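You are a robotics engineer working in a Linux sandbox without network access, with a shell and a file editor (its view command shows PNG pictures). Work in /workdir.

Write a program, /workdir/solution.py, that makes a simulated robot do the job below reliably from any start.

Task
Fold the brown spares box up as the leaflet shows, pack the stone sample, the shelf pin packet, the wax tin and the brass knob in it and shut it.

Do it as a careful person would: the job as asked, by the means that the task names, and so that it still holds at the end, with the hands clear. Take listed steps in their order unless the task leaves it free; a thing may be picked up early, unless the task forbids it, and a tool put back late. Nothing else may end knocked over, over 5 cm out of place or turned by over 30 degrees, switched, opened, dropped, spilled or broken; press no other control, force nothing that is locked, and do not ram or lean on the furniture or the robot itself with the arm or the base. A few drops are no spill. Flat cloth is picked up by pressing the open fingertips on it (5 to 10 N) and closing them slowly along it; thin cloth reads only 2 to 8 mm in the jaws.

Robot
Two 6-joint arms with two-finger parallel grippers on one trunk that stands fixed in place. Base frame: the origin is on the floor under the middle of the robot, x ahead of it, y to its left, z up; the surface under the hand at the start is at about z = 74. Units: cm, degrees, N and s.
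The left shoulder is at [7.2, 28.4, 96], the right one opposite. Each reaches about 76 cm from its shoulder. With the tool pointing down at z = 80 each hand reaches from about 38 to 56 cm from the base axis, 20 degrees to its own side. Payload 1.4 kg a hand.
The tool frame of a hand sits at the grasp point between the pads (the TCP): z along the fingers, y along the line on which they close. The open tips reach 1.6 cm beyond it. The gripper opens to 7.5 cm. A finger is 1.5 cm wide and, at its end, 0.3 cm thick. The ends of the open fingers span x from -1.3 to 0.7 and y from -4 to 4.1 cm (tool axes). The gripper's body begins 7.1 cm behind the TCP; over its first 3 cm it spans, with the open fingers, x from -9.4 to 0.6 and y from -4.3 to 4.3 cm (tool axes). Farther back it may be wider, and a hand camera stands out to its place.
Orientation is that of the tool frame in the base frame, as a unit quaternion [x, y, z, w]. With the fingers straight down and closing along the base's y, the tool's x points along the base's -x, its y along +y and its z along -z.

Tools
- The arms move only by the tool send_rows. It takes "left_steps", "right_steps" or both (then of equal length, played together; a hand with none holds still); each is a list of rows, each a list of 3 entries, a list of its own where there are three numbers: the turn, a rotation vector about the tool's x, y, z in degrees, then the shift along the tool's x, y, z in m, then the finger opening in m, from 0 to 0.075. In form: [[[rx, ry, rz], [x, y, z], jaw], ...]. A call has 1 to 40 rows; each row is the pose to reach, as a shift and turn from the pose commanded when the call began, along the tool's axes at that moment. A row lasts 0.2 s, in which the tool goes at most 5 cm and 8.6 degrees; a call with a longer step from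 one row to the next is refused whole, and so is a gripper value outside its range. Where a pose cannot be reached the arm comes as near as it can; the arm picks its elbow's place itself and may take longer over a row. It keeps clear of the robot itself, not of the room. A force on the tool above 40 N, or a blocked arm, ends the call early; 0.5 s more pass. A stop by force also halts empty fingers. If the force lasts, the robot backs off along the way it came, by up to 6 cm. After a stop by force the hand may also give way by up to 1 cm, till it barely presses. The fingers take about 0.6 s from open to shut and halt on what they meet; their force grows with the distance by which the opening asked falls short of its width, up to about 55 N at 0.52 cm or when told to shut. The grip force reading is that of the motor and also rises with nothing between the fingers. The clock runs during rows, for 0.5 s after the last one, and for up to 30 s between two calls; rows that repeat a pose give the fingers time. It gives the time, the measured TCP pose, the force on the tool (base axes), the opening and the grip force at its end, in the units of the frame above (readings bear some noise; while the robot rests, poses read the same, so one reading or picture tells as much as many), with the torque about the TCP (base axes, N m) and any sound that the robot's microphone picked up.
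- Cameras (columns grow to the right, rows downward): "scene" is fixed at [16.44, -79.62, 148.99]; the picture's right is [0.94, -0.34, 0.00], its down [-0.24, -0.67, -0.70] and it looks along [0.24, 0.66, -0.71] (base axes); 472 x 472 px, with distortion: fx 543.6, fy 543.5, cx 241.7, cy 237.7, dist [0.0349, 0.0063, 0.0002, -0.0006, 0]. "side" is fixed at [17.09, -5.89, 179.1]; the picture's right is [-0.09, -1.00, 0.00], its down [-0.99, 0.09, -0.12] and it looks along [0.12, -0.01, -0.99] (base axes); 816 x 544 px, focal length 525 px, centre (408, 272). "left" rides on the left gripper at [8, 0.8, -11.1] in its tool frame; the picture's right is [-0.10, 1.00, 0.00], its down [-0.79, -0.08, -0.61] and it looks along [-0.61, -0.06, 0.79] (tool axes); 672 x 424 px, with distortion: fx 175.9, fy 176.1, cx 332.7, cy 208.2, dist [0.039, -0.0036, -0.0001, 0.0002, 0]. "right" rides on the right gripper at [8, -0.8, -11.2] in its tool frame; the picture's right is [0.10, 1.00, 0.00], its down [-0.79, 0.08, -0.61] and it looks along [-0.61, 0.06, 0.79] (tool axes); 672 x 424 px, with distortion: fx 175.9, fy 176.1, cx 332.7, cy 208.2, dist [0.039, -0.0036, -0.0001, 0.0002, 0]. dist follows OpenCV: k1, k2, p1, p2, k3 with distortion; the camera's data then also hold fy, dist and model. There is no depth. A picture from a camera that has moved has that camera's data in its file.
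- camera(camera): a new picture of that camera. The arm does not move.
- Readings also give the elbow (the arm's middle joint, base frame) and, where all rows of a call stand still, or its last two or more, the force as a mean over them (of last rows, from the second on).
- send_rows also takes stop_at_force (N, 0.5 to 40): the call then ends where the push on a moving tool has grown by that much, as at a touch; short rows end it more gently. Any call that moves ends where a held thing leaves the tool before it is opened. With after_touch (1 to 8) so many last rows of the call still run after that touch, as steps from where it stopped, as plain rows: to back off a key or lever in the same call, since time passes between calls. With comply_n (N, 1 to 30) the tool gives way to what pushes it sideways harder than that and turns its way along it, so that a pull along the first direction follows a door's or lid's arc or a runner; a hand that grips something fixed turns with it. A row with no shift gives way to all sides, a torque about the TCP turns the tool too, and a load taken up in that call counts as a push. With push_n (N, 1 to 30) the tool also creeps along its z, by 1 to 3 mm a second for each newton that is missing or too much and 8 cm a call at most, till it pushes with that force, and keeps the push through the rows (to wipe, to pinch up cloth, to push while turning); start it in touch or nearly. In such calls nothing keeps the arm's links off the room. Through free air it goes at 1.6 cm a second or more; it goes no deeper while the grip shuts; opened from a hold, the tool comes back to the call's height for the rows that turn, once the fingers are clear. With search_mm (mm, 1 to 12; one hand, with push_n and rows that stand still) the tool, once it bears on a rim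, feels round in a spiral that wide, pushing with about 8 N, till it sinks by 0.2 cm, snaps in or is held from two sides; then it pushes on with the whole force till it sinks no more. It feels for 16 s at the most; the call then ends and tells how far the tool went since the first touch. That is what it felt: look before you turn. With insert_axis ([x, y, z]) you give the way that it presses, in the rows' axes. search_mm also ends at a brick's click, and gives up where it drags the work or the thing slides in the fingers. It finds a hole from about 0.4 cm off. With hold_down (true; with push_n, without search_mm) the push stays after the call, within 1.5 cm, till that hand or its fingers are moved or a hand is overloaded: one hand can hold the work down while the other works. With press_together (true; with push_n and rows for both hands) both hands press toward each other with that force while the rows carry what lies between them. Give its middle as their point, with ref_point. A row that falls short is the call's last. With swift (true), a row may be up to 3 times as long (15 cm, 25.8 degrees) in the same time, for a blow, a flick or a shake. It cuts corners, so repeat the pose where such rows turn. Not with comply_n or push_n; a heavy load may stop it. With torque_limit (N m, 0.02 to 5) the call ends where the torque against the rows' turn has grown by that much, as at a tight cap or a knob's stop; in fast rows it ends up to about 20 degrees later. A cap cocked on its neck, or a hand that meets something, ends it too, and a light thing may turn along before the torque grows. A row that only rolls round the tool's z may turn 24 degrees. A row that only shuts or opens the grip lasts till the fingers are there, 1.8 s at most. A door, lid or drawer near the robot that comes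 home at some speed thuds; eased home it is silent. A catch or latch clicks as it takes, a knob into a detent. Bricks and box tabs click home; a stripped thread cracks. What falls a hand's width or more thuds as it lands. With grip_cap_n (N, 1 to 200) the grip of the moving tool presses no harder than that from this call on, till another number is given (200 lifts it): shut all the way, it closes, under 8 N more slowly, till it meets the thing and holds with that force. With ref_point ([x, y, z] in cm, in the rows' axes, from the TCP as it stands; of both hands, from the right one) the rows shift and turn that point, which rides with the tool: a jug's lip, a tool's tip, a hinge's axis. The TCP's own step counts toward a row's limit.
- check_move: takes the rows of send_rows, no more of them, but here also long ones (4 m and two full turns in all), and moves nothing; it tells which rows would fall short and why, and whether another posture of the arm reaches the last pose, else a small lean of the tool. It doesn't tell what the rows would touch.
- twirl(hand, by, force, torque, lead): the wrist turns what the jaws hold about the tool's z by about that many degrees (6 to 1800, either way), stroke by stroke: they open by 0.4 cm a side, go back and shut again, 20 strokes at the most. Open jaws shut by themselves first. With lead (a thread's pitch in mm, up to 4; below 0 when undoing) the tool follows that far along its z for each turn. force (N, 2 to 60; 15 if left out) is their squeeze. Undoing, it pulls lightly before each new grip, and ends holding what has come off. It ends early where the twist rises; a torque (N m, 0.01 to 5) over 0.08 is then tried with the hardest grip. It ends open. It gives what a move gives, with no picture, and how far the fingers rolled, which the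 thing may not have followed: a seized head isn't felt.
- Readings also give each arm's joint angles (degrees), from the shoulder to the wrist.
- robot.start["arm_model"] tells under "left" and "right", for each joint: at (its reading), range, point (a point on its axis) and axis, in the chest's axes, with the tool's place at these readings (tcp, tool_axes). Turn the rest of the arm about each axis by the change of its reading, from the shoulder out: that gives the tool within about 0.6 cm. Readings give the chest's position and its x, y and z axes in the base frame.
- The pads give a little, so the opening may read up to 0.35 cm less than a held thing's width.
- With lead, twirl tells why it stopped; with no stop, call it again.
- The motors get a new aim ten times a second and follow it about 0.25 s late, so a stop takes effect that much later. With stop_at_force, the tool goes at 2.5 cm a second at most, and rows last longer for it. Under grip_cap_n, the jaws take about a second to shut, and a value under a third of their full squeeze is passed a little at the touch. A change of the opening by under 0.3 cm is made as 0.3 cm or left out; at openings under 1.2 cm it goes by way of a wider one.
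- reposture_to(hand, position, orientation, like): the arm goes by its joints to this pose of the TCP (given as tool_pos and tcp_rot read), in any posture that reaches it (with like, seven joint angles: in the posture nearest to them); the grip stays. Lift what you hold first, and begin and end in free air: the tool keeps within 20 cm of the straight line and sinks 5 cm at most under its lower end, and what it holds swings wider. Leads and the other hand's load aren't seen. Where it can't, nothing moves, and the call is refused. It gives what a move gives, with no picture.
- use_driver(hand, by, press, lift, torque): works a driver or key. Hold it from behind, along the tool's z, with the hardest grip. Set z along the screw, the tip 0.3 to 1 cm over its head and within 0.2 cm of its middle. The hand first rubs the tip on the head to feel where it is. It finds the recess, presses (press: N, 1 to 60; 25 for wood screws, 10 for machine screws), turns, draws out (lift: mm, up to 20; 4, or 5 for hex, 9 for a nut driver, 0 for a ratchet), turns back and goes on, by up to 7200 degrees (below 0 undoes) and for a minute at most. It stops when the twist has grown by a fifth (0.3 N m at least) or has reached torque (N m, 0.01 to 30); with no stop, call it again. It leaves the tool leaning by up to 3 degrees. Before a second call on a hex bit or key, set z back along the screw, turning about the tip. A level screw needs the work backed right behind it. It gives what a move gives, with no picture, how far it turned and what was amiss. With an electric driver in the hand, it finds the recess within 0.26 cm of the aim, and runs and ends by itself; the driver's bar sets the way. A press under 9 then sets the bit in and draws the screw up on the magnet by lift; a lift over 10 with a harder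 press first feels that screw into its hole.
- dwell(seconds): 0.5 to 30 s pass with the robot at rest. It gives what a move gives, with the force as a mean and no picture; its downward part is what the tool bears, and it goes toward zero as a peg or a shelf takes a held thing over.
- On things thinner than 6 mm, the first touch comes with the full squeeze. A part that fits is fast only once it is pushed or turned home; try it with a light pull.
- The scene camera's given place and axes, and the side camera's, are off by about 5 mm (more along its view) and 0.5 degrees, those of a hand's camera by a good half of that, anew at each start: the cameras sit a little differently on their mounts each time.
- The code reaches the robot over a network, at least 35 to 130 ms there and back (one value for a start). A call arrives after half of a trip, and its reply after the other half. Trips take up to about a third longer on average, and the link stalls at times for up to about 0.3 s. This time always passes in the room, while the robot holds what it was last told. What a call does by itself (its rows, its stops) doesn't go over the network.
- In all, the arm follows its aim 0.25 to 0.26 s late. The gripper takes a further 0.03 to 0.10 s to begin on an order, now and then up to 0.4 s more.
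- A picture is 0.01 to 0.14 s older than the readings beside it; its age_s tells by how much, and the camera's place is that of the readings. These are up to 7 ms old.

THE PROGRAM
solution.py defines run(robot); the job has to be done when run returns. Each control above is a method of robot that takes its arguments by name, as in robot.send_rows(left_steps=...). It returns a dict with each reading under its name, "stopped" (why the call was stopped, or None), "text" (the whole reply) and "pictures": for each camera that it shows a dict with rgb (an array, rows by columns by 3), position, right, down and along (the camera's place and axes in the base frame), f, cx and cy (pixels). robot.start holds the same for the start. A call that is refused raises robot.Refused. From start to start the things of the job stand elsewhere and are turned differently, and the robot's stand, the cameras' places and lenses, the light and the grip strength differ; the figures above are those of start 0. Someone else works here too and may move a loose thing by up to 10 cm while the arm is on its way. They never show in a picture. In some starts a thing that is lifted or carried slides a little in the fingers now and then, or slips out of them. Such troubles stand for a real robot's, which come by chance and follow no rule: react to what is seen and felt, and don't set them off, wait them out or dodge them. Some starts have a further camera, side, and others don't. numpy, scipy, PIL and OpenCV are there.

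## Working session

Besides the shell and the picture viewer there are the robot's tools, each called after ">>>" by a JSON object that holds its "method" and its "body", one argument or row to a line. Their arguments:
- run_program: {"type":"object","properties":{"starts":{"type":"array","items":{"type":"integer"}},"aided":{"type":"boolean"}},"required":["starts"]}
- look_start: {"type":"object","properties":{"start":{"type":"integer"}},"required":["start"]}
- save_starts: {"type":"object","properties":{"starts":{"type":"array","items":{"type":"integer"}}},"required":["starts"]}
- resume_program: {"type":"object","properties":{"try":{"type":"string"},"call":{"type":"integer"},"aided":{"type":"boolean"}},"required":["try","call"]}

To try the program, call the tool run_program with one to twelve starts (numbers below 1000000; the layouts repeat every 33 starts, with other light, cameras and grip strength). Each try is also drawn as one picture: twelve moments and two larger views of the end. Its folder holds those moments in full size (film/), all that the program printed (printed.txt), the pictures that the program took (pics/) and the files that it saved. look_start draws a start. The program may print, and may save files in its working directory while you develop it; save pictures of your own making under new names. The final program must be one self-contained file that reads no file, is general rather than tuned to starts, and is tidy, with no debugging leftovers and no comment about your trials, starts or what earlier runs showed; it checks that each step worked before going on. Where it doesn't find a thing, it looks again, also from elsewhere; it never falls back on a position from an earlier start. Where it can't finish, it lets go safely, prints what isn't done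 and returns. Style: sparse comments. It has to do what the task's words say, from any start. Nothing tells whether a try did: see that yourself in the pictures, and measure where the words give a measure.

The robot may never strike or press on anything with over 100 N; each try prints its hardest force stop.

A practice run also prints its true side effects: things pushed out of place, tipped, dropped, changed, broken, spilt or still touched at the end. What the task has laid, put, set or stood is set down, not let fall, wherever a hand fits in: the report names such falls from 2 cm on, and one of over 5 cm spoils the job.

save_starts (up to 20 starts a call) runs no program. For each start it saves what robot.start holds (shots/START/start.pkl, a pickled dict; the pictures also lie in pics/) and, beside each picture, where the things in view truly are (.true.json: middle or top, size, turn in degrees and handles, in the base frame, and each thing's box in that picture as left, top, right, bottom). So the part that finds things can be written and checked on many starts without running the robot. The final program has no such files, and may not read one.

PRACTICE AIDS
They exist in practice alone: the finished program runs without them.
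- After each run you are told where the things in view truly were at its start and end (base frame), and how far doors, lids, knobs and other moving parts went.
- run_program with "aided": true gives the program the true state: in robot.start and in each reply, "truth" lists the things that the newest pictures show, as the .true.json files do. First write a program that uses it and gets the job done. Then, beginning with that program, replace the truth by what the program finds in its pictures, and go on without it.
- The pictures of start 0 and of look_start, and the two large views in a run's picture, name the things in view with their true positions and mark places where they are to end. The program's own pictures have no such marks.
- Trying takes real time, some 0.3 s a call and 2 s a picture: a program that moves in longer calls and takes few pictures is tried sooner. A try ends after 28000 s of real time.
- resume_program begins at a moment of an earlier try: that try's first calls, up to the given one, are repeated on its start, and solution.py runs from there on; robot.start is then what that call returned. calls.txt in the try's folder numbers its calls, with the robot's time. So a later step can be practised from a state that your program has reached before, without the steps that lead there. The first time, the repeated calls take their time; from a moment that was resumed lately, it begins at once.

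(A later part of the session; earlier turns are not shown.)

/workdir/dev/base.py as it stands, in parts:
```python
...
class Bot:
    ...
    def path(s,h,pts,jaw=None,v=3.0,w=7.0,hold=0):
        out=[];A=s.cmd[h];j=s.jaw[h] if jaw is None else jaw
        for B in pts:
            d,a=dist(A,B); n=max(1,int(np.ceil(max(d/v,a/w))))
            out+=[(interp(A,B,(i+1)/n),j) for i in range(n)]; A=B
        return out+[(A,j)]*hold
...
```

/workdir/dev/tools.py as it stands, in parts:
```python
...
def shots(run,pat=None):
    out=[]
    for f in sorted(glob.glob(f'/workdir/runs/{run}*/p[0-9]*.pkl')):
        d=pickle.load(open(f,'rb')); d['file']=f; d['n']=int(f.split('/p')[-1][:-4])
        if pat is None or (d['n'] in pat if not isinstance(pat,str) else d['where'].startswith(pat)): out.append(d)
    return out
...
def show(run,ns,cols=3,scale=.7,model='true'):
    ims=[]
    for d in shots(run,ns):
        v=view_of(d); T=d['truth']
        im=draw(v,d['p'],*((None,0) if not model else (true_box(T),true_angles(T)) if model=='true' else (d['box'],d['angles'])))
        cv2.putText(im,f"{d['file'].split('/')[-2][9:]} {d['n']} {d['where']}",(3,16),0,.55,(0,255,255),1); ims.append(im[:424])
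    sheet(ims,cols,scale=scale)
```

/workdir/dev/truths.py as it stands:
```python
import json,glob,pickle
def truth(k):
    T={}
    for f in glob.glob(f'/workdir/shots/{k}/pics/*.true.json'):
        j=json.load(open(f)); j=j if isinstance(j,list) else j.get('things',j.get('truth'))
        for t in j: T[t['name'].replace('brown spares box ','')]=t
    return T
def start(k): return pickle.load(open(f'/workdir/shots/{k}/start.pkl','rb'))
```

View /workdir/start0/pics/000_scene.png

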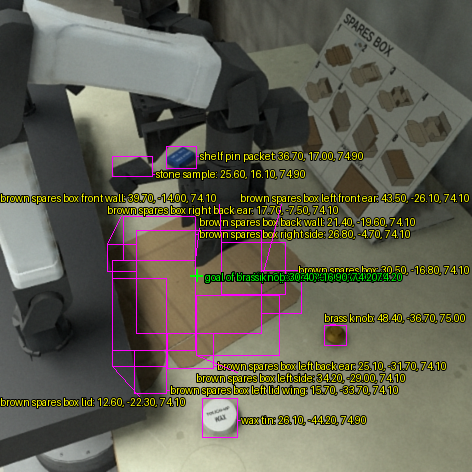

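```bash
cd /workdir && grep -n "def finger" -A6 dev/*.py | grep -v job.py | head -12; grep -n "def rep" -A10 dev/arm.py dev/aid.py dev/base.py | cut -c1-220 | head -16; for r in 023 027; do echo == $r; cut -c1-170 runs/$r*/printed.txt | head -70; done
```

```text
dev/arm.py:112:def finger(h,R,p,jaw,which):
dev/arm.py-113-    """waypoint putting the inner face's tip of the finger on the hand's own side (which=1) or the far side (-1) at p"""
dev/arm.py-114-    return (R,np.array(p,float)-R@[0,which*SG[h]*jaw/2,0],jaw)
dev/arm.py-115-cs=lambda a:np.cos(np.radians(a)); sn=lambda a:np.sin(np.radians(a))
dev/arm.py:98:    def rep(s,h,tag=''):
dev/arm.py-99-        t=s.truth['brown spares box']; snd=[l for l in s.last['text'].split('\n') if 'sound' in l or 'click' in l or 'heard' in l]
dev/arm.py-100-        print(tag,h[0],s.tip(h).round(1),'e',(s.B[:3,:3].T@(s.now(h)-s.want)[:3,3]).round(1),round(s.last[h+'_gripper_width'],1),s.F(h).astype(int),t['centre'][:2],int(t['yaw']),t['tilt'],'|',s.A(),*snd)
dev/arm.py-101-    def wait(s,t): s.n+=1; s.note(s.r.dwell(seconds=t))
dev/arm.py-102-    KEYS=('off','cmd','jaw','cal','B','n','at','qc','truth')
dev/arm.py-103-    def state(s,name): pickle.dump({k:getattr(s,k) for k in s.KEYS},open(name+'.st','wb')); print('STATE',name,'call',s.n)
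dev/arm.py-104-    def restore(s,run,name):
dev/arm.py-105-        import glob
dev/arm.py-106-        s.__dict__.update(pickle.load(open(glob.glob(f'/workdir/runs/{run:03d}_*')[0]+f'/{name}.st','rb')))
dev/arm.py-107-        s.kin={h:s.cal[h].kin for h in HANDS}; s.note(s.r.start)
dev/arm.py-108-def ang(b,n): return b.truth.get(n,{}).get('now',np.nan)
--
dev/aid.py:27:    def rep(s,h,tag=''):
dev/aid.py-28-        t=s.truth['brown spares box']
dev/aid.py-29-        print(tag,h[0],'tip',s.tip(h),'err',s.B[:3,:3].T@s.err(h)[0],'F',s.B[:3,:3].T@s.force(h),t['centre'],t['yaw'],t['tilt'],'|',' '.join(a for a in s.angles().split() if not a.endswith(':0') and not a.e
dev/aid.py-30-    def state(s,name): pickle.dump(dict(cmd=s.cmd,jaw=s.jaw,E=s.E,B=s.B,n=s.n),open(name+'.st','wb')); print('state',name,'call',s.n)
== 023
TABLE left [ 0.   3.  -0.8] 73.12235428646925
edge r [ -0.1 -13.7   1.6] e [-0.1 -0.6  0.2] 4.0 [  2 -16  10] [39.1, 3.3] -87 0 | 
lift r [ -0.  -12.3   4.8] e [-0.  -1.5 -0.9] 4.0 [  3 -17   9] [39.1, 3.3] -87 0 | RS:38
over r [-0.1 -5.6  3.6] e [-0.1 -0.2  0.1] 4.0 [-2 -7  5] [39.1, 3.3] -87 0 | RS:148 RFE:-25 RBE:-25
rest r [  0.3 -14.9  10.5] e [ 0.3 -0.1 -0.1] 4.0 [ 0  0 -2] [39.1, 3.3] -87 0 | RS:87 RFE:-10 RBE:-10
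NEAR right [ 0. -3.  9.] 2.1
TABLE right [ 0.  -3.  -0.8] 73.12235428646925
edge l [-0.1 13.8  1.6] e [-0.1  0.7  0.2] 4.0 [ 2 17  9] [39.1, 3.3] -87 0 | RS:87 RFE:-10 RBE:-10
lift l [-0.1 12.1  5.1] e [-0.1  1.2 -0.6] 4.0 [ 1 16 10] [39.1, 3.2] -87 0 | LS:43 RS:87 RFE:-10 RBE:-10
over l [-0.2  5.6  3.6] e [-0.2  0.2  0.1] 4.0 [0 6 5] [39.1, 3.2] -87 0 | LS:149 LFE:-27 LBE:-27 RS:87 RFE:-10 RBE:-10
rest l [ 0.3 14.9 10.6] e [ 0.3  0.  -0.1] 4.0 [ 1  0 -3] [39.1, 3.2] -87 0 | LS:87 LFE:-11 LBE:-11 RS:87 RFE:-10 RBE:-10
STATE sides call 46
grab r [ -0.9 -10.3   2.6] e [ 0.1 -0.  -0.2] 0.1 [-2 -2  0] [39.2, 3.0] -88 0 | LS:87 LFE:-11 LBE:-11 RS:87 RFE:-10 RBE:-10
grip l [ 9.6 10.6  3. ] e [ 0.2  0.  -0.3] 0.1 [-4  2  0] [39.2, 3.0] -88 0 | LS:87 LFE:-11 LBE:-7 RS:87 RFE:-10 RBE:-10
top l [4.4 8.7 3.2] e [-0.2  0.  -0.1] 0.1 [ 2 -3 -1] [39.1, 3.1] -88 0 | LS:87 LFE:-11 LBE:143 RS:87 RFE:-10 RBE:-10
rest l [ 7.2  8.  10.4] e [ 0.2  0.  -0. ] 2.5 [ 0 -1 -2] [39.2, 3.1] -88 0 | LS:86 LFE:-11 LBE:82 RS:87 RFE:-10 RBE:-10
grip l [-8.9  8.9  3.5] e [ 0.1 -0.   0.1] 0.1 [ 2 -2  5] [39.2, 3.1] -88 0 | LS:87 LFE:30 LBE:82 RS:87 RFE:-10 RBE:-10
top l [-4.9  8.6  3.5] e [-0.1  0.1  0.1] 0.1 [-2  2  2] [39.2, 3.2] -88 0 | LS:86 LFE:137 LBE:82 RS:87 RFE:-10 RBE:-10
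rest l [-6.9  7.9 10.4] e [ 0.3 -0.1 -0. ] 2.5 [ 0 -1 -1] [39.1, 3.2] -88 0 | LS:87 LFE:80 LBE:82 RS:87 RFE:-10 RBE:-10
grab l [-1.  10.   2.6] e [ 0.  -0.2 -0.1] 0.1 [4 0 2] [39.0, 3.1] -88 0 | LS:86 LFE:80 LBE:82 RS:86 RFE:-10 RBE:-10
grip r [  9.5 -10.5   2.9] e [ 0.1  0.1 -0.3] 0.1 [1 0 1] [39.0, 3.0] -88 0 | LS:87 LFE:80 LBE:82 RS:87 RFE:-10 RBE:-9
top r [ 4.5 -8.9  3.2] e [-0.1 -0.2 -0.2] 0.1 [ 2  3 -2] [38.8, 2.8] -88 0 | LS:86 LFE:80 LBE:82 RS:88 RFE:-10 RBE:142
rest r [ 7.3 -7.9 10.3] e [ 0.3  0.1 -0.1] 2.5 [ 0  0 -1] [39.0, 2.9] -88 0 | LS:86 LFE:80 LBE:82 RS:86 RFE:-10 RBE:82
grip r [-9.  -9.   3.4] e [ 0. -0.  0.] 0.1 [-2 -1  1] [39.1, 2.8] -88 0 | LS:86 LFE:79 LBE:82 RS:87 RFE:31 RBE:82
top r [-4.8 -8.5  3.4] e [-0.  0.  0.] 0.1 [-3 -3  1] [38.9, 2.8] -88 0 | LS:86 LFE:79 LBE:82 RS:86 RFE:138 RBE:82
rest r [-7.  -7.9 10.2] e [ 0.2  0.1 -0.2] 2.5 [ 0  0 -2] [38.9, 2.8] -88 0 | LS:86 LFE:79 LBE:82 RS:86 RFE:80 RBE:82
STATE ears call 78
tip r [  1.4 -10.5   7.9] e [-0.4 -0.2 -0.2] 0.1 [ 1  1 -1] [41.8, 2.6] -88 54 | LS:83 LFE:79 LBE:82 FW:48 WT:3 RS:85 RFE:84 RBE:82
held r [  0.  -10.2   2.2] e [-0.  -0.1  0.3] 0.1 [ 1  0 10] [39.2, 2.6] -90 0 | LS:83 LFE:78 LBE:82 FW:23 RS:85 RFE:79 RBE:82
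STATE front call 87
behind l [-15.1   3.    1.2] e [-0.5  0.5 -0.1] 7.4 [0 0 1] [39.2, 2.6] -90 0 | LS:83 LFE:78 FW:11 RS:85 RFE:79
vertical l [-3.6  3.4  8.4] e [-0.4 -0.2  0. ] 7.4 [-3  1  0] [39.2, 2.6] -90 0 | LS:80 LFE:88 FW:82 WT:6 IW:5 RS:85 RFE:89
a20 l [-2.8  3.8  8.6] e [-0.7  0.1 -0.1] 7.4 [ 2 -2  1] [39.4, 2.8] -91 0 | LS:80 LFE:89 FW:89 WT:5 IW:4 RS:88 RFE:90
a40 l [-2.5  4.2  8.3] e [-1.2  0.2 -0.3] 7.4 [ 1 -2  1] [39.4, 2.8] -91 0 | LS:80 LFE:91 FW:90 WT:8 IW:6 RS:88 RFE:90
a60 l [-2.9  4.4  7.6] e [-1.7  0.3 -0.6] 7.4 [-1 -2  3] [39.6, 2.7] -92 0 | LS:80 LFE:91 FW:91 WT:8 IW:6 RS:88 RFE:90
a75 l [-3.1  4.4  6.8] e [-1.8  0.4 -0.6] 7.4 [-5  1  4] [39.9, 2.7] -93 0 | LS:80 LFE:91 FW:91 WT:5 RS:89 RFE:91
a90 l [-3.   4.3  5.9] e [-1.7  0.2 -0.4] 7.4 [-6  1  3] [40.2, 2.6] -94 0 | LS:80 LFE:91 FW:91 RS:89 RFE:91
shut l [-5.4  4.4  5.1] e [-1.5  0.4 -0.4] 1.3 [ 1 -2 -1] [40.8, 2.7] -96 0 | LS:80 LFE:90 FW:90 RS:89 RFE:90
STATE over call 97
land l [-5.4  4.2  5.5] e [-1.4  0.2  0.1] 1.3 [-7  2  0] [40.8, 2.7] -96 2 | LS:80 LFE:91 FW:90 WT:7 IW:4 RS:91 RFE:90
NEAR left [-4.24  4.    5.41] 2.3
NEAR left [-4.42  4.    5.44] 2.3
NEAR left [-4.61  4.    5.48] 2.3
NEAR left [-4.8   4.    5.51] 2.3
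NEAR left [-4.98  4.    5.54] 2.3
NEAR left [-5.17  4.    5.58] 2.4
NEAR left [-5.36  4.    5.61] 2.4
NEAR left [-5.54  4.    5.64] 2.4
NEAR left [-5.73  4.    5.67] 2.4
NEAR left [-5.91  4.    5.71] 2.4
NEAR left [-6.1   4.    5.74] 2.4
back l [-6.3  3.6  5.7] e [-0.  -0.3 -0.1] 5.5 [ 3 -1 -1] [40.4, 2.7] -94 0 | LS:80 LFE:87 FW:80 WT:4 IW:3 RS:89 RFE:89
b96 l [-6.5  4.1  4.5] e [-0.5  0.1 -0.2] 5.5 [ 3 -1 -2] [40.3, 2.7] -94 0 | LS:80 LFE:85 FW:70 WT:3 RS:89 RFE:88
b105 l [-5.7  4.2  4.1] e [-0.1  0.2  0. ] 4.4 [-3  1  1] [40.3, 2.7] -94 0 | LS:80 LFE:87 FW:78 RS:89 RFE:89
b118 l [-5.6  4.   3.5] e [-0.2 -0.   0. ] 3.8 [-3  2  1] [40.3, 2.7] -94 0 | LS:80 LFE:88 FW:81 RS:89 RFE:89
b135 l [-6.   4.1  3.1] e [-0.5  0.1  0.5] 3.2 [-3 -1 13] [40.3, 2.7] -94 0 | LS:80 LFE:88 FW:83 RS:89 RFE:89
b155 l [-8.2  4.1  2.6] e [-2.2  0.1  0.7] 2.2 [-6 -1 26] [40.3, 2.7] -94 0 | LS:79 LFE:83 FW:65 WT:18 IW:9 RS:89 RFE:88
pinch l [-8.2  4.1  2.6] e [-1.5  0.1  1. ] 2.0 [-5  1 30] [40.3, 2.7] -94 0 | LS:78 LFE:83 FW:65 WT:18 IW:7 RS:89 RFE:88
['t: 259.8']
BIGERR left [-1.12 -1.97 -7.41] ["left hand out of reach, approached as far as the arm can: row 1 (row 1: the arm can't take that pose from this posture; short by 0.0 cm 
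ABORT ["left hand out of reach, approached as far as the arm can: row 1 (row 1: the arm can't take that pose from this posture; short by 0.0 cm and 3.0 degrees)"]
== 027
held r [  0.1 -10.1   2.4] e [-0.   0.2  0.4] 0.1 [ 3 -1 12] [40.4, 2.9] -91 0 | LS:80 LFE:82 LBE:83 FW:23 WT:86 RS:88 RFE:82 RBE:83
behind l [-10.1   3.3   1.2] e [-0.2  0.3 -0.1] 7.4 [-1 -1  1] [40.4, 2.9] -91 0 | LS:80 LFE:82 FW:23 WT:86 RS:87 RFE:82
NEAR left [-6.47  3.    3.09] 2.5
NEAR left [-5.84  3.    3.48] 2.5
NEAR left [-5.16  3.    3.78] 2.4
NEAR left [-4.45  3.    3.98] 2.5
NEAR left [-3.72  3.    4.09] 2.4
raised l [-4.8  3.1  4.1] e [-1.   0.1 -0. ] 7.5 [-6  2  1] [40.5, 2.9] -91 0 | LS:79 LFE:90 FW:71 WT:82 RS:87 RFE:88
j7.4 p35 l [-4.8  3.4  5.6] e [-0.5  0.4 -0.9] 7.5 [ 0 -1 -2] [40.5, 2.9] -91 0 | LS:79 LFE:92 FW:73 WT:80 RS:87 RFE:88
[]
j7.4 p35 l [-3.8  3.1  6.7] e [0.5 0.1 0.2] 7.5 [-2  2 -2] [40.5, 2.9] -91 4 | LS:80 LFE:109 FW:87 WT:75 RS:91 RFE:90
[]
j4.6 p35 l [-5.3  2.8  5.7] e [ 0.4 -0.   0.2] 4.6 [-1  1  0] [40.7, 3.0] -92 1 | LS:83 LFE:100 FW:86 WT:76 RS:88 RFE:89
[]
j4.4 p18 l [-4.7  2.7  5.2] e [ 0.6 -0.3  0.5] 4.3 [-3  2  1] [40.8, 3.0] -92 1 | LS:89 LFE:104 FW:90 WT:86 IW:3 RS:89 RFE:90
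[]
NEAR left [-5.08  2.77  3.74] 2.5
j4.2 p4 l [-4.8  2.7  4. ] e [ 0.3 -0.3  0.2] 4.3 [-2  2  2] [40.8, 3.0] -92 1 | LS:90 LFE:92 FW:90 WT:98 IW:13 RS:90 RFE:90
[]
j3.5 p0 l [-5.2  2.8  2.9] e [ 0.2 -0.2  0.1] 3.5 [-1 -1  3] [40.8, 3.0] -92 1 | LS:90 LFE:91 FW:90 WT:102 IW:30 RS:90 RFE:90
[]
j2.7 p0 l [-5.7  2.7  2.2] e [ 0.  -0.3 -0. ] 2.8 [1 0 4] [40.8, 3.0] -92 1 | LS:90 LFE:90 FW:90 WT:103 IW:45 RS:90 RFE:90
[]
STOP stopped in row 3 (left hand): the held thing left the tool; the commanded pose is now the measured one
j1.6 p0 l [-6.2  2.8  1.8] e [ 0.  -0.2 -0. ] 1.6 [ 3 -1  0] [40.8, 3.0] -92 1 | LS:89 LFE:90 FW:89 WT:92 IW:73 RS:89 RFE:90
[]
j0.8 p0 l [-6.4  2.9  1.6] e [ 0.2 -0.1 -0. ] 1.1 [ 2 -1  3] [40.7, 3.0] -92 0 | LS:89 LFE:90 FW:89 WT:79 IW:93 RS:88 RFE:90
[]
pinch l [-6.6  2.9  1.6] e [ 0.1 -0.1 -0. ] 0.6 [ 2 -3  2] [40.7, 3.0] -92 0 | LS:89 LFE:90 FW:90 WT:74 IW:106 RS:88 RFE:90
[]
STATE pinched call 139
open l [-6.9  2.9  1.6] e [-0.2 -0.1  0. ] 3.0 [-2  2  1] [40.7, 3.0] -92 1 | LS:89 LFE:90 FW:90 WT:74 IW:105 RS:88 RFE:90
free l [-6.6  2.8  9. ] e [ 0.1 -0.2 -0. ] 3.0 [ 0  0 -2] [40.7, 3.0] -92 1 | LS:89 LFE:90 FW:90 WT:74 IW:105 RS:88 RFE:90
end r [  0.1 -10.3   9.5] e [0.1 0.3 0.5] 4.0 [ 0  1 -1] [40.7, 3.0] -92 0 | LS:89 LFE:90 FW:90 WT:74 IW:105 RS:88 RFE:90
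STATE rolled call 143
```

```bash
cd /workdir && for r in 024 025 028 037 038 039; do echo == $r; grep -vE "^(NEAR|\[\]|TABLE)" runs/$r*/printed.txt | sed -E 's/LBE:[0-9-]+ ?//; s/RBE:[0-9-]+ ?//' | cut -c1-150 | tail -22; done
```

```text
== 024
held r [  0.  -10.2   2.2] e [-0.  -0.1  0.2] 0.1 [-3 -2  9] [39.4, 2.8] -90 0 | LS:86 LFE:85 FW:24 RS:85 RFE:85 
STATE front call 87
behind l [-14.7   3.3   2.3] e [-0.1  0.3 -0. ] 7.4 [-2  2  0] [39.4, 2.8] -90 0 | LS:86 LFE:85 FW:24 RS:85 RFE:85
up l [-8.8  3.   6.3] e [-0.5 -0.   0. ] 7.4 [-4  2  0] [39.5, 2.8] -90 0 | LS:86 LFE:85 FW:51 WT:7 IW:7 RS:85 RFE:85
pinch l [-9.6  2.9  6.2] e [ 0.4 -0.1 -0. ] 0.1 [ 3 -2  0] [39.5, 2.8] -90 1 | LS:85 LFE:86 FW:59 WT:14 IW:15 RS:86 RFE:86
fold l [-11.4   3.4   3.1] e [-0.2  0.4  0.3] 0.1 [0 4 2] [40.0, 2.8] -93 2 | LS:85 LFE:86 FW:15 WT:22 IW:82 RS:88 RFE:86
free l [-11.7   2.3  10.2] e [ 0.4 -0.3  0.1] 3.0 [ 0  0 -2] [39.8, 2.8] -92 0 | LS:85 LFE:86 FW:27 WT:10 IW:45 RS:86 RFE:86
STATE pre call 96
behind l [-14.    3.2   6.3] e [-0.2  0.2 -0. ] 0.0 [0 0 2] [39.8, 2.8] -92 0 | LS:85 LFE:86 FW:27 WT:10 IW:45 RS:86 RFE:86
raised l [-7.1  3.1  7.4] e [-0.7  0.1  0. ] 5.0 [-4  1  0] [39.8, 2.8] -92 0 | LS:85 LFE:87 FW:69 WT:18 IW:72 RS:86 RFE:87
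b65 l [-6.2  2.2  6.7] e [ 0.1 -0.9 -0.4] 5.3 [-4  3  2] [39.8, 2.7] -92 0 | LS:85 LFE:86 FW:50 WT:15 IW:64 RS:89 RFE:87
b80 l [-6.1  2.3  5.9] e [ 0.1 -0.7 -0.2] 5.6 [-1  0  2] [39.8, 2.7] -92 0 | LS:85 LFE:86 FW:43 WT:18 IW:76 RS:89 RFE:87
b95 l [-6.3  2.4  5. ] e [-0.2 -0.5 -0.1] 5.6 [-2 -1  3] [39.9, 2.8] -92 0 | LS:85 LFE:86 FW:36 WT:20 IW:91 RS:89 RFE:87
b110 l [-6.7  2.4  4.3] e [-1.  -0.6  0.3] 4.5 [-7 -1  9] [40.0, 2.7] -93 0 | LS:89 LFE:86 FW:33 WT:22 IW:101 RS:89 RFE:85
b125 l [-5.8  2.9  3. ] e [ 0.1 -0.  -0.1] 3.7 [-5  1  3] [40.3, 2.6] -95 0 | LS:88 LFE:95 FW:29 WT:22 IW:131 RS:90 RFE:96
b140 l [-4.6  3.   2.3] e [ 1.  0. -0.] 3.0 [-3  1  2] [40.3, 2.6] -95 0 | LS:88 LFE:95 FW:29 WT:17 IW:134 RS:90 RFE:94
b160 l [-5.7  3.4  1.4] e [ 0.4  0.3 -0.3] 1.8 [ 4  0 -2] [40.3, 2.6] -94 0 | LS:87 LFE:92 FW:29 WT:9 IW:69 RS:89 RFE:87
pinch l [-6.3  3.6  1.3] e [ 0.4  0.6 -0.3] 0.1 [-3  0  0] [40.3, 2.7] -95 0 | LS:88 LFE:92 FW:29 WT:9 IW:69 RS:90 RFE:87
['t: 266.4']
free l [-5.8  6.  10. ] e [ 0.3 -0.2  0. ] 3.0 [-1  0 -1] [40.3, 2.7] -94 0 | LS:86 LFE:86 FW:28 WT:9 IW:68 RS:89 RFE:87
end r [  0.1 -10.    8.8] e [ 0.3  0.1 -0.2] 4.0 [ 1  0 -2] [40.3, 2.7] -94 0 | LS:86 LFE:86 FW:28 WT:9 IW:68 RS:88 RFE:87
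STATE rolled call 112
== 025
held r [  0.1 -10.    2.2] e [-0.   0.1  0.3] 0.1 [-1 -3  8] [40.4, 2.7] -95 0 | LS:86 LFE:86 FW:28 WT:9 IW:68 RS:88 RFE:87 
behind l [-10.3   3.3   1.3] e [-0.4  0.3 -0. ] 7.4 [0 0 1] [40.5, 2.8] -95 0 | LS:88 LFE:86 FW:28 WT:9 IW:68 RS:88 RFE:87
raised l [-4.6  2.9  4.1] e [-0.8 -0.   0. ] 7.4 [-5  1  1] [40.5, 2.8] -95 0 | LS:86 LFE:88 FW:74 WT:9 IW:68 RS:88 RFE:88
j7.4 p35 l [-5.2  3.3  5.5] e [-0.7  0.4 -0.8] 7.4 [ 0 -1 -2] [40.5, 2.8] -96 0 | LS:86 LFE:87 FW:68 WT:9 IW:68 RS:88 RFE:88
j4.6 p35 l [-6.2  3.1  5.1] e [-0.4  0.2 -0.4] 5.5 [-1 -2 -1] [40.8, 2.8] -97 1 | LS:86 LFE:86 FW:62 IW:101 RS:89 RFE:88
j4.4 p18 l [-5.2  2.8  4.9] e [-0.  -0.2  0.2] 5.2 [-3  0  0] [40.8, 2.8] -97 3 | LS:86 LFE:88 FW:76 IW:108 RS:90 RFE:89
STOP stopped in row 3 (left hand): the held thing left the tool; the commanded pose is now the measured one
ABORT []
== 028
4 42 l [-10.4   3.2   3. ] e [-0.2  0.2  0.8] 0.1 [ 0  1 11] [39.7, 2.9] -91 0 | LS:85 LFE:86 FW:12 WT:105 IW:14 RS:85 RFE:87
fold l [-10.5   3.2   3. ] e [-0.3  0.2  0.8] 0.1 [-1  1  9] [39.7, 3.0] -91 0 | LS:85 LFE:86 FW:12 WT:105 IW:14 RS:85 RFE:87
free l [-10.4   2.4   9.7] e [ 0.3 -0.2 -0. ] 3.0 [-2  0 -2] [39.7, 3.0] -91 0 | LS:86 LFE:86 FW:26 WT:59 IW:3 RS:85 RFE:87
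STATE pre call 101
behind l [-10.    3.1   1.4] e [-0.1  0.1  0.1] 7.4 [1 1 2] [39.7, 3.0] -91 0 | LS:86 LFE:86 FW:26 WT:59 IW:3 RS:85 RFE:87
raised l [-4.3  3.   4.2] e [-0.6  0.   0.1] 7.4 [-5  1  2] [39.7, 3.0] -91 0 | LS:85 LFE:88 FW:77 WT:59 IW:3 RS:85 RFE:88
j7.4 p35 l [-4.9  3.4  5.7] e [-0.6  0.4 -0.9] 7.4 [ 1 -1 -2] [39.7, 3.0] -91 0 | LS:85 LFE:87 FW:72 WT:59 IW:3 RS:85 RFE:87
j7.4 p35 l [-3.9  3.1  6.7] e [0.3 0.1 0.1] 7.4 [-2  0 -3] [39.7, 3.0] -91 3 | LS:85 LFE:92 FW:88 WT:59 IW:3 RS:88 RFE:89
j4.6 p35 l [-6.5  3.2  5.2] e [-0.4  0.3 -0.3] 5.7 [-3  3  4] [40.2, 2.9] -93 1 | LS:85 LFE:86 FW:58 WT:89 IW:10 RS:87 RFE:87
j4.4 p18 l [-5.   3.3  5.1] e [0.2 0.3 0.4] 5.7 [-4  2  0] [40.2, 2.9] -93 2 | LS:87 LFE:102 FW:75 WT:88 IW:11 RS:88 RFE:95
j4.2 p4 l [-4.5  3.3  4.3] e [0.6 0.2 0.6] 5.6 [-3  5  7] [40.2, 2.8] -93 2 | LS:89 LFE:93 FW:84 WT:67 IW:36 RS:89 RFE:107
j3.5 p0 l [-4.7  3.4  3.4] e [0.6 0.4 0.6] 5.0 [-2  5 15] [40.2, 2.8] -93 0 | LS:88 LFE:90 FW:88 IW:108 RS:89 RFE:104
j2.7 p0 l [-5.   3.1  2.4] e [0.7 0.1 0.2] 4.8 [ 0  6 22] [40.2, 2.8] -93 0 | LS:88 LFE:89 FW:86 IW:112 RS:89 RFE:99
j1.6 p0 l [-5.2  3.1  2. ] e [1.1 0.1 0.2] 4.7 [ 3  7 19] [40.2, 2.8] -93 0 | LS:88 LFE:89 FW:84 IW:117 RS:90 RFE:94
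j0.8 p0 l [-5.2  3.2  1.8] e [ 1.2 -0.1  0.2] 4.6 [ 4  4 13] [40.0, 2.7] -92 0 | LS:89 LFE:89 FW:84 WT:5 IW:118 RS:91 RFE:93
pinch l [-5.9  2.7  1.6] e [ 0.8 -0.3 -0. ] 4.4 [ 6  3 10] [39.4, 2.5] -90 0 | LS:90 LFE:89 FW:84 WT:6 IW:120 RS:91 RFE:92
STATE pinched call 116
open l [-5.8  2.6  2. ] e [ 0.9 -0.4  0.4] 4.1 [1 0 0] [39.4, 2.5] -90 2 | LS:90 LFE:89 FW:86 WT:3 IW:126 RS:90 RFE:89
STOP stopped in row 3 (left hand): the held thing left the tool; the commanded pose is now the measured one
free l [-6.7  3.   9.1] e [-0.   0.   0.1] 3.2 [ 1 -1 -2] [39.4, 3.5] -90 0 | LS:88 LFE:86 FW:47 WT:31 IW:71 RS:84 RFE:87
end r [  0.1 -10.4   9.2] e [0.2 0.3 0.3] 4.0 [ 1  1 -1] [39.4, 3.5] -90 0 | LS:88 LFE:86 FW:47 WT:31 IW:71 RS:84 RFE:87
STATE rolled call 121
== 037
['stopped', 'text', 't', 'left_tool_pos', 'left_tcp_rot', 'left_force', 'left_wrist_torque', 'left_gripper_width', 'left_grip_force', 'left_joint angl
press 5.6 l [-6.6  2.9  5.6] e [ 0.  -0.1  0. ] 3.0 [-1  1  1] [40.7, 3.0] -92 0 | LFE:90 FW:90 WT:74 IW:105 RFE:90
    [89.6, 73.6, 105.2] [34.2, 3.2, 76.9]
press 5.2 l [-6.6  2.9  5.4] e [ 0.  -0.1  0.2] 3.0 [2 0 7] [40.7, 3.0] -92 0 | LFE:90 FW:90 WT:74 IW:105 RFE:90
    [89.6, 73.8, 105.0] [34.2, 3.2, 76.9]
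press 4.8 l [-6.6  2.9  5.4] e [-0.  -0.1  0.6] 3.0 [ 2 -2 16] [40.7, 3.0] -92 0 | LFE:90 FW:90 WT:74 IW:105 RFE:90
    [89.6, 74.1, 104.7] [34.2, 3.2, 76.9]
press 4.4 l [-6.7  3.   5.3] e [-0.1 -0.   0.9] 3.0 [ 3 -1 22] [40.7, 3.0] -92 0 | LFE:90 FW:90 WT:74 IW:104 RFE:90
    [89.5, 74.3, 104.4] [34.2, 3.2, 76.9]
off l [-6.8  3.   9.1] e [-0.2 -0.   0.1] 3.0 [ 1  0 -2] [40.7, 3.0] -92 0 | LFE:90 FW:90 WT:74 IW:105 RFE:90
    [89.6, 73.7, 105.1] [34.2, 3.2, 76.9]
STATE pressed call 154
squeeze low l [-6.6  5.5  0.6] e [ 0.  -0.1 -0.1] 0.6 [ 1 -2  1] [40.7, 3.0] -92 0 | LFE:90 FW:90 WT:75 IW:105 RFE:90
    [89.7, 75.3, 105.1] [34.1, 3.3, 76.9]
open l [-6.7  5.5  0.6] e [-0.1 -0.1 -0.1] 3.0 [2 0 0] [40.6, 3.0] -92 0 | LFE:90 FW:90 WT:74 IW:105 RFE:90
    [89.6, 73.8, 104.8] [34.2, 3.2, 76.9]
squeeze mid l [-6.7  0.1  0.7] e [-0.   0.1  0. ] 0.6 [0 1 2] [40.7, 3.0] -92 0 | LFE:90 FW:90 WT:74 IW:106 RFE:90
    [89.8, 74.2, 106.2] [34.2, 3.3, 76.9]
open l [-6.7  0.1  0.7] e [-0.1  0.1  0. ] 3.0 [0 1 1] [40.7, 3.0] -92 0 | LFE:90 FW:90 WT:74 IW:105 RFE:90
    [89.6, 73.8, 104.8] [34.2, 3.3, 76.9]
free l [-6.5 -0.1  8.9] e [ 0.2 -0.1 -0.1] 3.0 [ 0  0 -2] [40.7, 3.0] -92 0 | LFE:90 FW:90 WT:74 IW:105 RFE:90
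    [89.6, 73.8, 104.8] [34.2, 3.3, 76.9]
== 038
light [89.7, 74.3, 104.6] l [-6.6  5.6  2.5] e [ 0. -0. -0.] 0.7 [-1  0  1] [40.7, 3.0] -92 0 | 
drag down [89.7, 74.3, 104.6] l [-6.7  5.3  1. ] e [-0.1 -0.3  0.2] 0.7 [-2  0  9] [40.6, 3.0] -92 0 | 
>> stops so far: 1, the hardest at 41 N
STOP stopped in row 9 (right hand): the force on the tool passed its limit at 41 N (the readings are from after the stop); the commanded pose is now t
ABORT []
== 039
light [89.7, 74.2, 104.6] l [-6.7  6.4  2.4] e [-0.  -0.1 -0.1] 0.7 [-3  1  1] [40.6, 3.0] -92 0 | 
drag down [89.7, 74.3, 104.6] l [-6.7  6.2  1. ] e [-0.1 -0.3  0.2] 0.7 [-2  0  9] [40.6, 3.0] -92 0 | 
press [89.7, 74.3, 104.6] r [-6.7 -7.9  5.2] e [-0.1  0.1  0.9] 0.0 [  0 -10  17] [40.6, 3.0] -92 0 | 
pitch 6 [89.6, 74.3, 104.6] l [-6.7  6.3  0.9] e [-0.1 -0.2  0.1] 0.7 [2 1 3] [40.6, 3.2] -92 3 | 
>> heard: click, click
pitch -6 [90.5, 91.0, 89.5] l [-5.9  6.7  0.8] e [ 0.8  0.2 -0. ] 0.6 [-5  1  4] [41.3, 3.1] -94 0 |  heard: click, click
25 [89.5, 91.0, 89.5] l [-6.3  6.6  0.8] e [0.3 0.1 0. ] 0.6 [3 1 4] [41.1, 3.4] -93 1 | 
jaw 0.8 [89.5, 91.6, 88.0] l [-6.5  6.6  0.7] e [ 0.2  0.1 -0.1] 0.8 [ 2 -1 -2] [41.0, 3.5] -92 0 | 
jaw 1.2 [89.5, 91.6, 87.6] l [-6.5  6.4  0.7] e [ 0.2 -0.1 -0.1] 1.2 [-1 -1  0] [40.9, 3.5] -92 0 | 
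jaw 3 [89.5, 91.6, 87.6] l [-6.5  6.4  0.7] e [ 0.2 -0.1 -0.1] 3.0 [ 0  1 -2] [40.9, 3.5] -92 0 | 
foot -6.3 [89.5, 91.9, 87.5] l [-8.5  6.4  1.2] e [ 0.2 -0.1 -0.1] 5.0 [ 3  0 -2] [40.9, 3.5] -92 0 | 
foot -7 [89.5, 92.1, 87.5] l [-9.1  6.4  1.2] e [ 0.3 -0.1 -0.1] 5.0 [ 4  0 -3] [40.6, 3.8] -90 0 | 
foot -7.7 [89.5, 92.5, 87.5] l [-9.7  6.4  1.2] e [ 0.4 -0.1 -0.1] 5.0 [ 3  0 -1] [40.3, 4.0] -88 0 | 
free [89.5, 92.6, 86.6] l [-6.9  6.5  8.9] e [-0.3 14.5 -0.1] 5.0 [ 3  0 -1] [40.3, 3.9] -88 0 | 
```

```bash
cd /workdir && for r in 026 019 020 021; do echo == $r; grep -vE "^(NEAR|\[\]|TABLE)" runs/$r*/printed.txt | sed -E 's/LBE:[0-9-]+ ?//; s/RBE:[0-9-]+ ?//' | cut -c1-150 | tail -16 | head -12; done; python3 -c "
import sys; sys.path.insert(0,'dev')
from truths import start
s=start(23); print(s['arm_model']['left']['range'])"
```

```text
== 026
j7.4 p35 l [-5.   3.4  5.6] e [-0.5  0.4 -0.7] 7.4 [ 0 -1 -2] [40.5, 2.8] -95 0 | LS:86 LFE:88 FW:71 WT:9 IW:68 RS:88 RFE:88
j4.6 p35 l [-6.2  3.2  5.2] e [-0.4  0.3 -0.4] 5.6 [-2  1  1] [40.8, 2.8] -96 1 | LS:86 LFE:86 FW:62 IW:99 RS:89 RFE:88
j4.4 p18 l [-5.3  2.9  4.8] e [-0.1 -0.1  0.1] 5.2 [-3  0  0] [40.8, 2.8] -96 2 | LS:86 LFE:88 FW:75 IW:108 RS:90 RFE:89
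STOP stopped in row 3 (left hand): the held thing left the tool; the commanded pose is now the measured one
j4.2 p4 l [-4.7  2.9  4.1] e [ 0.4 -0.1  0.4] 4.4 [-5  2  1] [40.8, 2.8] -96 0 | LS:86 LFE:90 FW:90 WT:9 IW:104 RS:88 RFE:90
j3.5 p0 l [-5.1  2.7  3.2] e [ 0.3 -0.2  0.4] 3.5 [-4  2  2] [40.8, 2.8] -97 0 | LS:86 LFE:90 FW:90 WT:13 IW:118 RS:88 RFE:90
j2.7 p0 l [-5.6  2.7  2.4] e [ 0.2 -0.3  0.2] 2.6 [-1  0  6] [40.9, 2.8] -97 0 | LS:87 LFE:90 FW:90 WT:20 IW:128 RS:88 RFE:90
STOP stopped in row 3 (left hand): the held thing left the tool; the commanded pose is now the measured one
j1.6 p0 l [-6.1  2.7  1.8] e [ 0.1 -0.3  0. ] 1.5 [ 2 -1  3] [40.9, 2.8] -97 0 | LS:88 LFE:90 FW:90 WT:38 IW:128 RS:88 RFE:90
j0.8 p0 l [-6.5  2.8  1.6] e [ 0.3 -0.3  0. ] 0.9 [ 2 -1  4] [41.0, 2.7] -97 0 | LS:88 LFE:90 FW:90 WT:49 IW:127 RS:88 RFE:90
pinch l [-6.5  2.8  1.6] e [ 0.2 -0.2  0. ] 0.6 [-3  1  1] [41.0, 2.7] -97 0 | LS:88 LFE:90 FW:90 WT:53 IW:126 RS:88 RFE:90
STATE pinched call 132
== 019
a40 l [-1.2  4.1  9.3] 7.5 [ 0 -2  0] [40.0, 2.9] -89 0 | LS:78 LFE:93 FW:91 WT:17 IW:13 RS:88 RFE:90
a60 l [-0.   4.3  8.7] 7.5 [0 0 2] [40.1, 2.8] -90 0 | LS:79 LFE:99 FW:91 WT:41 IW:14 RS:88 RFE:90
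a78 l [0.7 4.2 7.8] 7.4 [ 1 -1  2] [40.2, 2.8] -90 0 | LS:85 LFE:103 FW:90 WT:66 IW:14 RS:88 RFE:90
shut l [-1.7  3.7  6.7] 0.0 [ 3 -1 -2] [40.2, 2.8] -90 0 | LS:82 LFE:82 FW:48 WT:30 RS:88 RFE:86
STATE over call 103
back l [-5.6  4.   6.6] 5.3 [ 2 -1  0] [40.2, 2.8] -90 0 | LS:82 LFE:82 FW:48 WT:30 RS:88 RFE:86
b90 l [-6.3  4.1  5.3] 5.3 [0 0 2] [40.2, 2.8] -90 0 | LS:82 LFE:82 FW:48 WT:30 RS:88 RFE:86
b102 l [-5.8  4.   4.3] 4.4 [-2  1  1] [40.2, 2.8] -90 0 | LS:82 LFE:82 FW:48 WT:30 RS:88 RFE:86
b115 l [-4.7  3.9  3.8] 3.6 [-2  2  1] [40.1, 2.8] -90 0 | LS:82 LFE:82 FW:48 WT:30 RS:88 RFE:86
b135 l [-5.4  3.9  2.7] 2.7 [-3  2  2] [40.1, 2.8] -90 0 | LS:82 LFE:79 FW:44 WT:30 RS:88 RFE:85
b155 l [-6.1  3.9  2. ] 1.6 [2 0 3] [40.1, 2.8] -90 0 | LS:82 LFE:76 FW:35 WT:30 RS:88 RFE:84
pinch l [-6.9  4.1  1.4] 0.0 [1 0 0] [40.1, 2.8] -90 0 | LS:82 LFE:73 FW:30 WT:30 RS:88 RFE:83
== 020
a60 l [-0.4  4.3  8.5] 7.5 [-1  0  2] [40.0, 2.8] -89 0 | LS:79 LFE:99 FW:91 WT:40 IW:14 RS:88 RFE:90
a78 l [-0.   4.3  7.7] 7.4 [-1 -1  2] [40.1, 2.8] -89 0 | LS:85 LFE:103 FW:91 WT:66 IW:14 RS:88 RFE:92
shut l [-1.5  3.7  7.1] 1.3 [ 2 -1  0] [40.1, 2.8] -89 0 | LS:86 LFE:95 FW:88 WT:69 IW:10 RS:88 RFE:89
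STATE over call 103
land l [-2.6  3.7  7.2] 1.3 [-2  1  2] [40.1, 2.8] -89 0 | LS:85 LFE:89 FW:82 WT:68 IW:9 RS:88 RFE:89
back l [-6.   4.   6.4] 5.3 [ 3 -1  0] [40.1, 2.8] -89 0 | LS:82 LFE:82 FW:47 WT:78 IW:8 RS:88 RFE:86
b90 l [-6.1  4.1  5.4] 5.0 [0 1 3] [40.1, 2.8] -89 0 | LS:82 LFE:82 FW:42 WT:98 IW:8 RS:88 RFE:85
b102 l [-6.5  4.2  4.6] 4.5 [-5  1 11] [40.1, 2.8] -89 0 | LS:86 LFE:88 FW:35 WT:110 IW:6 RS:88 RFE:85
b115 l [-7.4  4.3  3.6] 3.7 [-8  1  8] [40.3, 2.7] -90 0 | LS:89 LFE:89 FW:23 WT:118 IW:6 RS:89 RFE:89
b135 l [-7.2  4.1  2.7] 2.8 [-7  1  4] [40.7, 2.6] -92 0 | LS:91 LFE:95 FW:16 WT:136 IW:7 RS:89 RFE:94
b155 l [-6.9  4.1  2.1] 1.6 [-4  0  4] [40.7, 2.6] -92 0 | LS:92 LFE:93 FW:6 WT:148 IW:8 RS:89 RFE:93
pinch l [-6.7  4.   1.9] 0.5 [-2  0 14] [40.6, 2.6] -92 0 | LS:91 LFE:91 WT:152 IW:8 RS:89 RFE:92
== 021
[[-148.0, 173.0], [-88.0, 118.0], [0.0, 0.0], [2.0, 175.0], [-88.0, 88.0], [2.0, 178.0], [-118.0, 118.0]]
```

```bash
cd /workdir/dev && python3 -c "
from tools import *
show('044_start27',[85,86,87,89,95,98],cols=3,scale=.7)
print([ (d['n'],d['cam'],d['where']) for d in shots('044_start27',range(84,112))])"
```

```text
[(85, 'scene', 'lay_out:1184'), (86, 'left', 'lay_out:1184'), (87, 'right', 'lay_out:1184'), (89, 'left', 'close_look:1193'), (90, 'right', 'close_look:1193'), (92, 'left', 'close_look:1193'), (93, 'right', 'close_look:1193'), (95, 'left', 'close_look:1193'), (96, 'right', 'close_look:1193'), (98, 'left', 'close_look:1193'), (99, 'right', 'close_look:1193'), (101, 'left', 'close_look:1193'), (102, 'right', 'close_look:1193'), (104, 'left', 'close_look:1193'), (105, 'right', 'close_look:1193'), (107, 'scene', 'close_look:1195')]
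```

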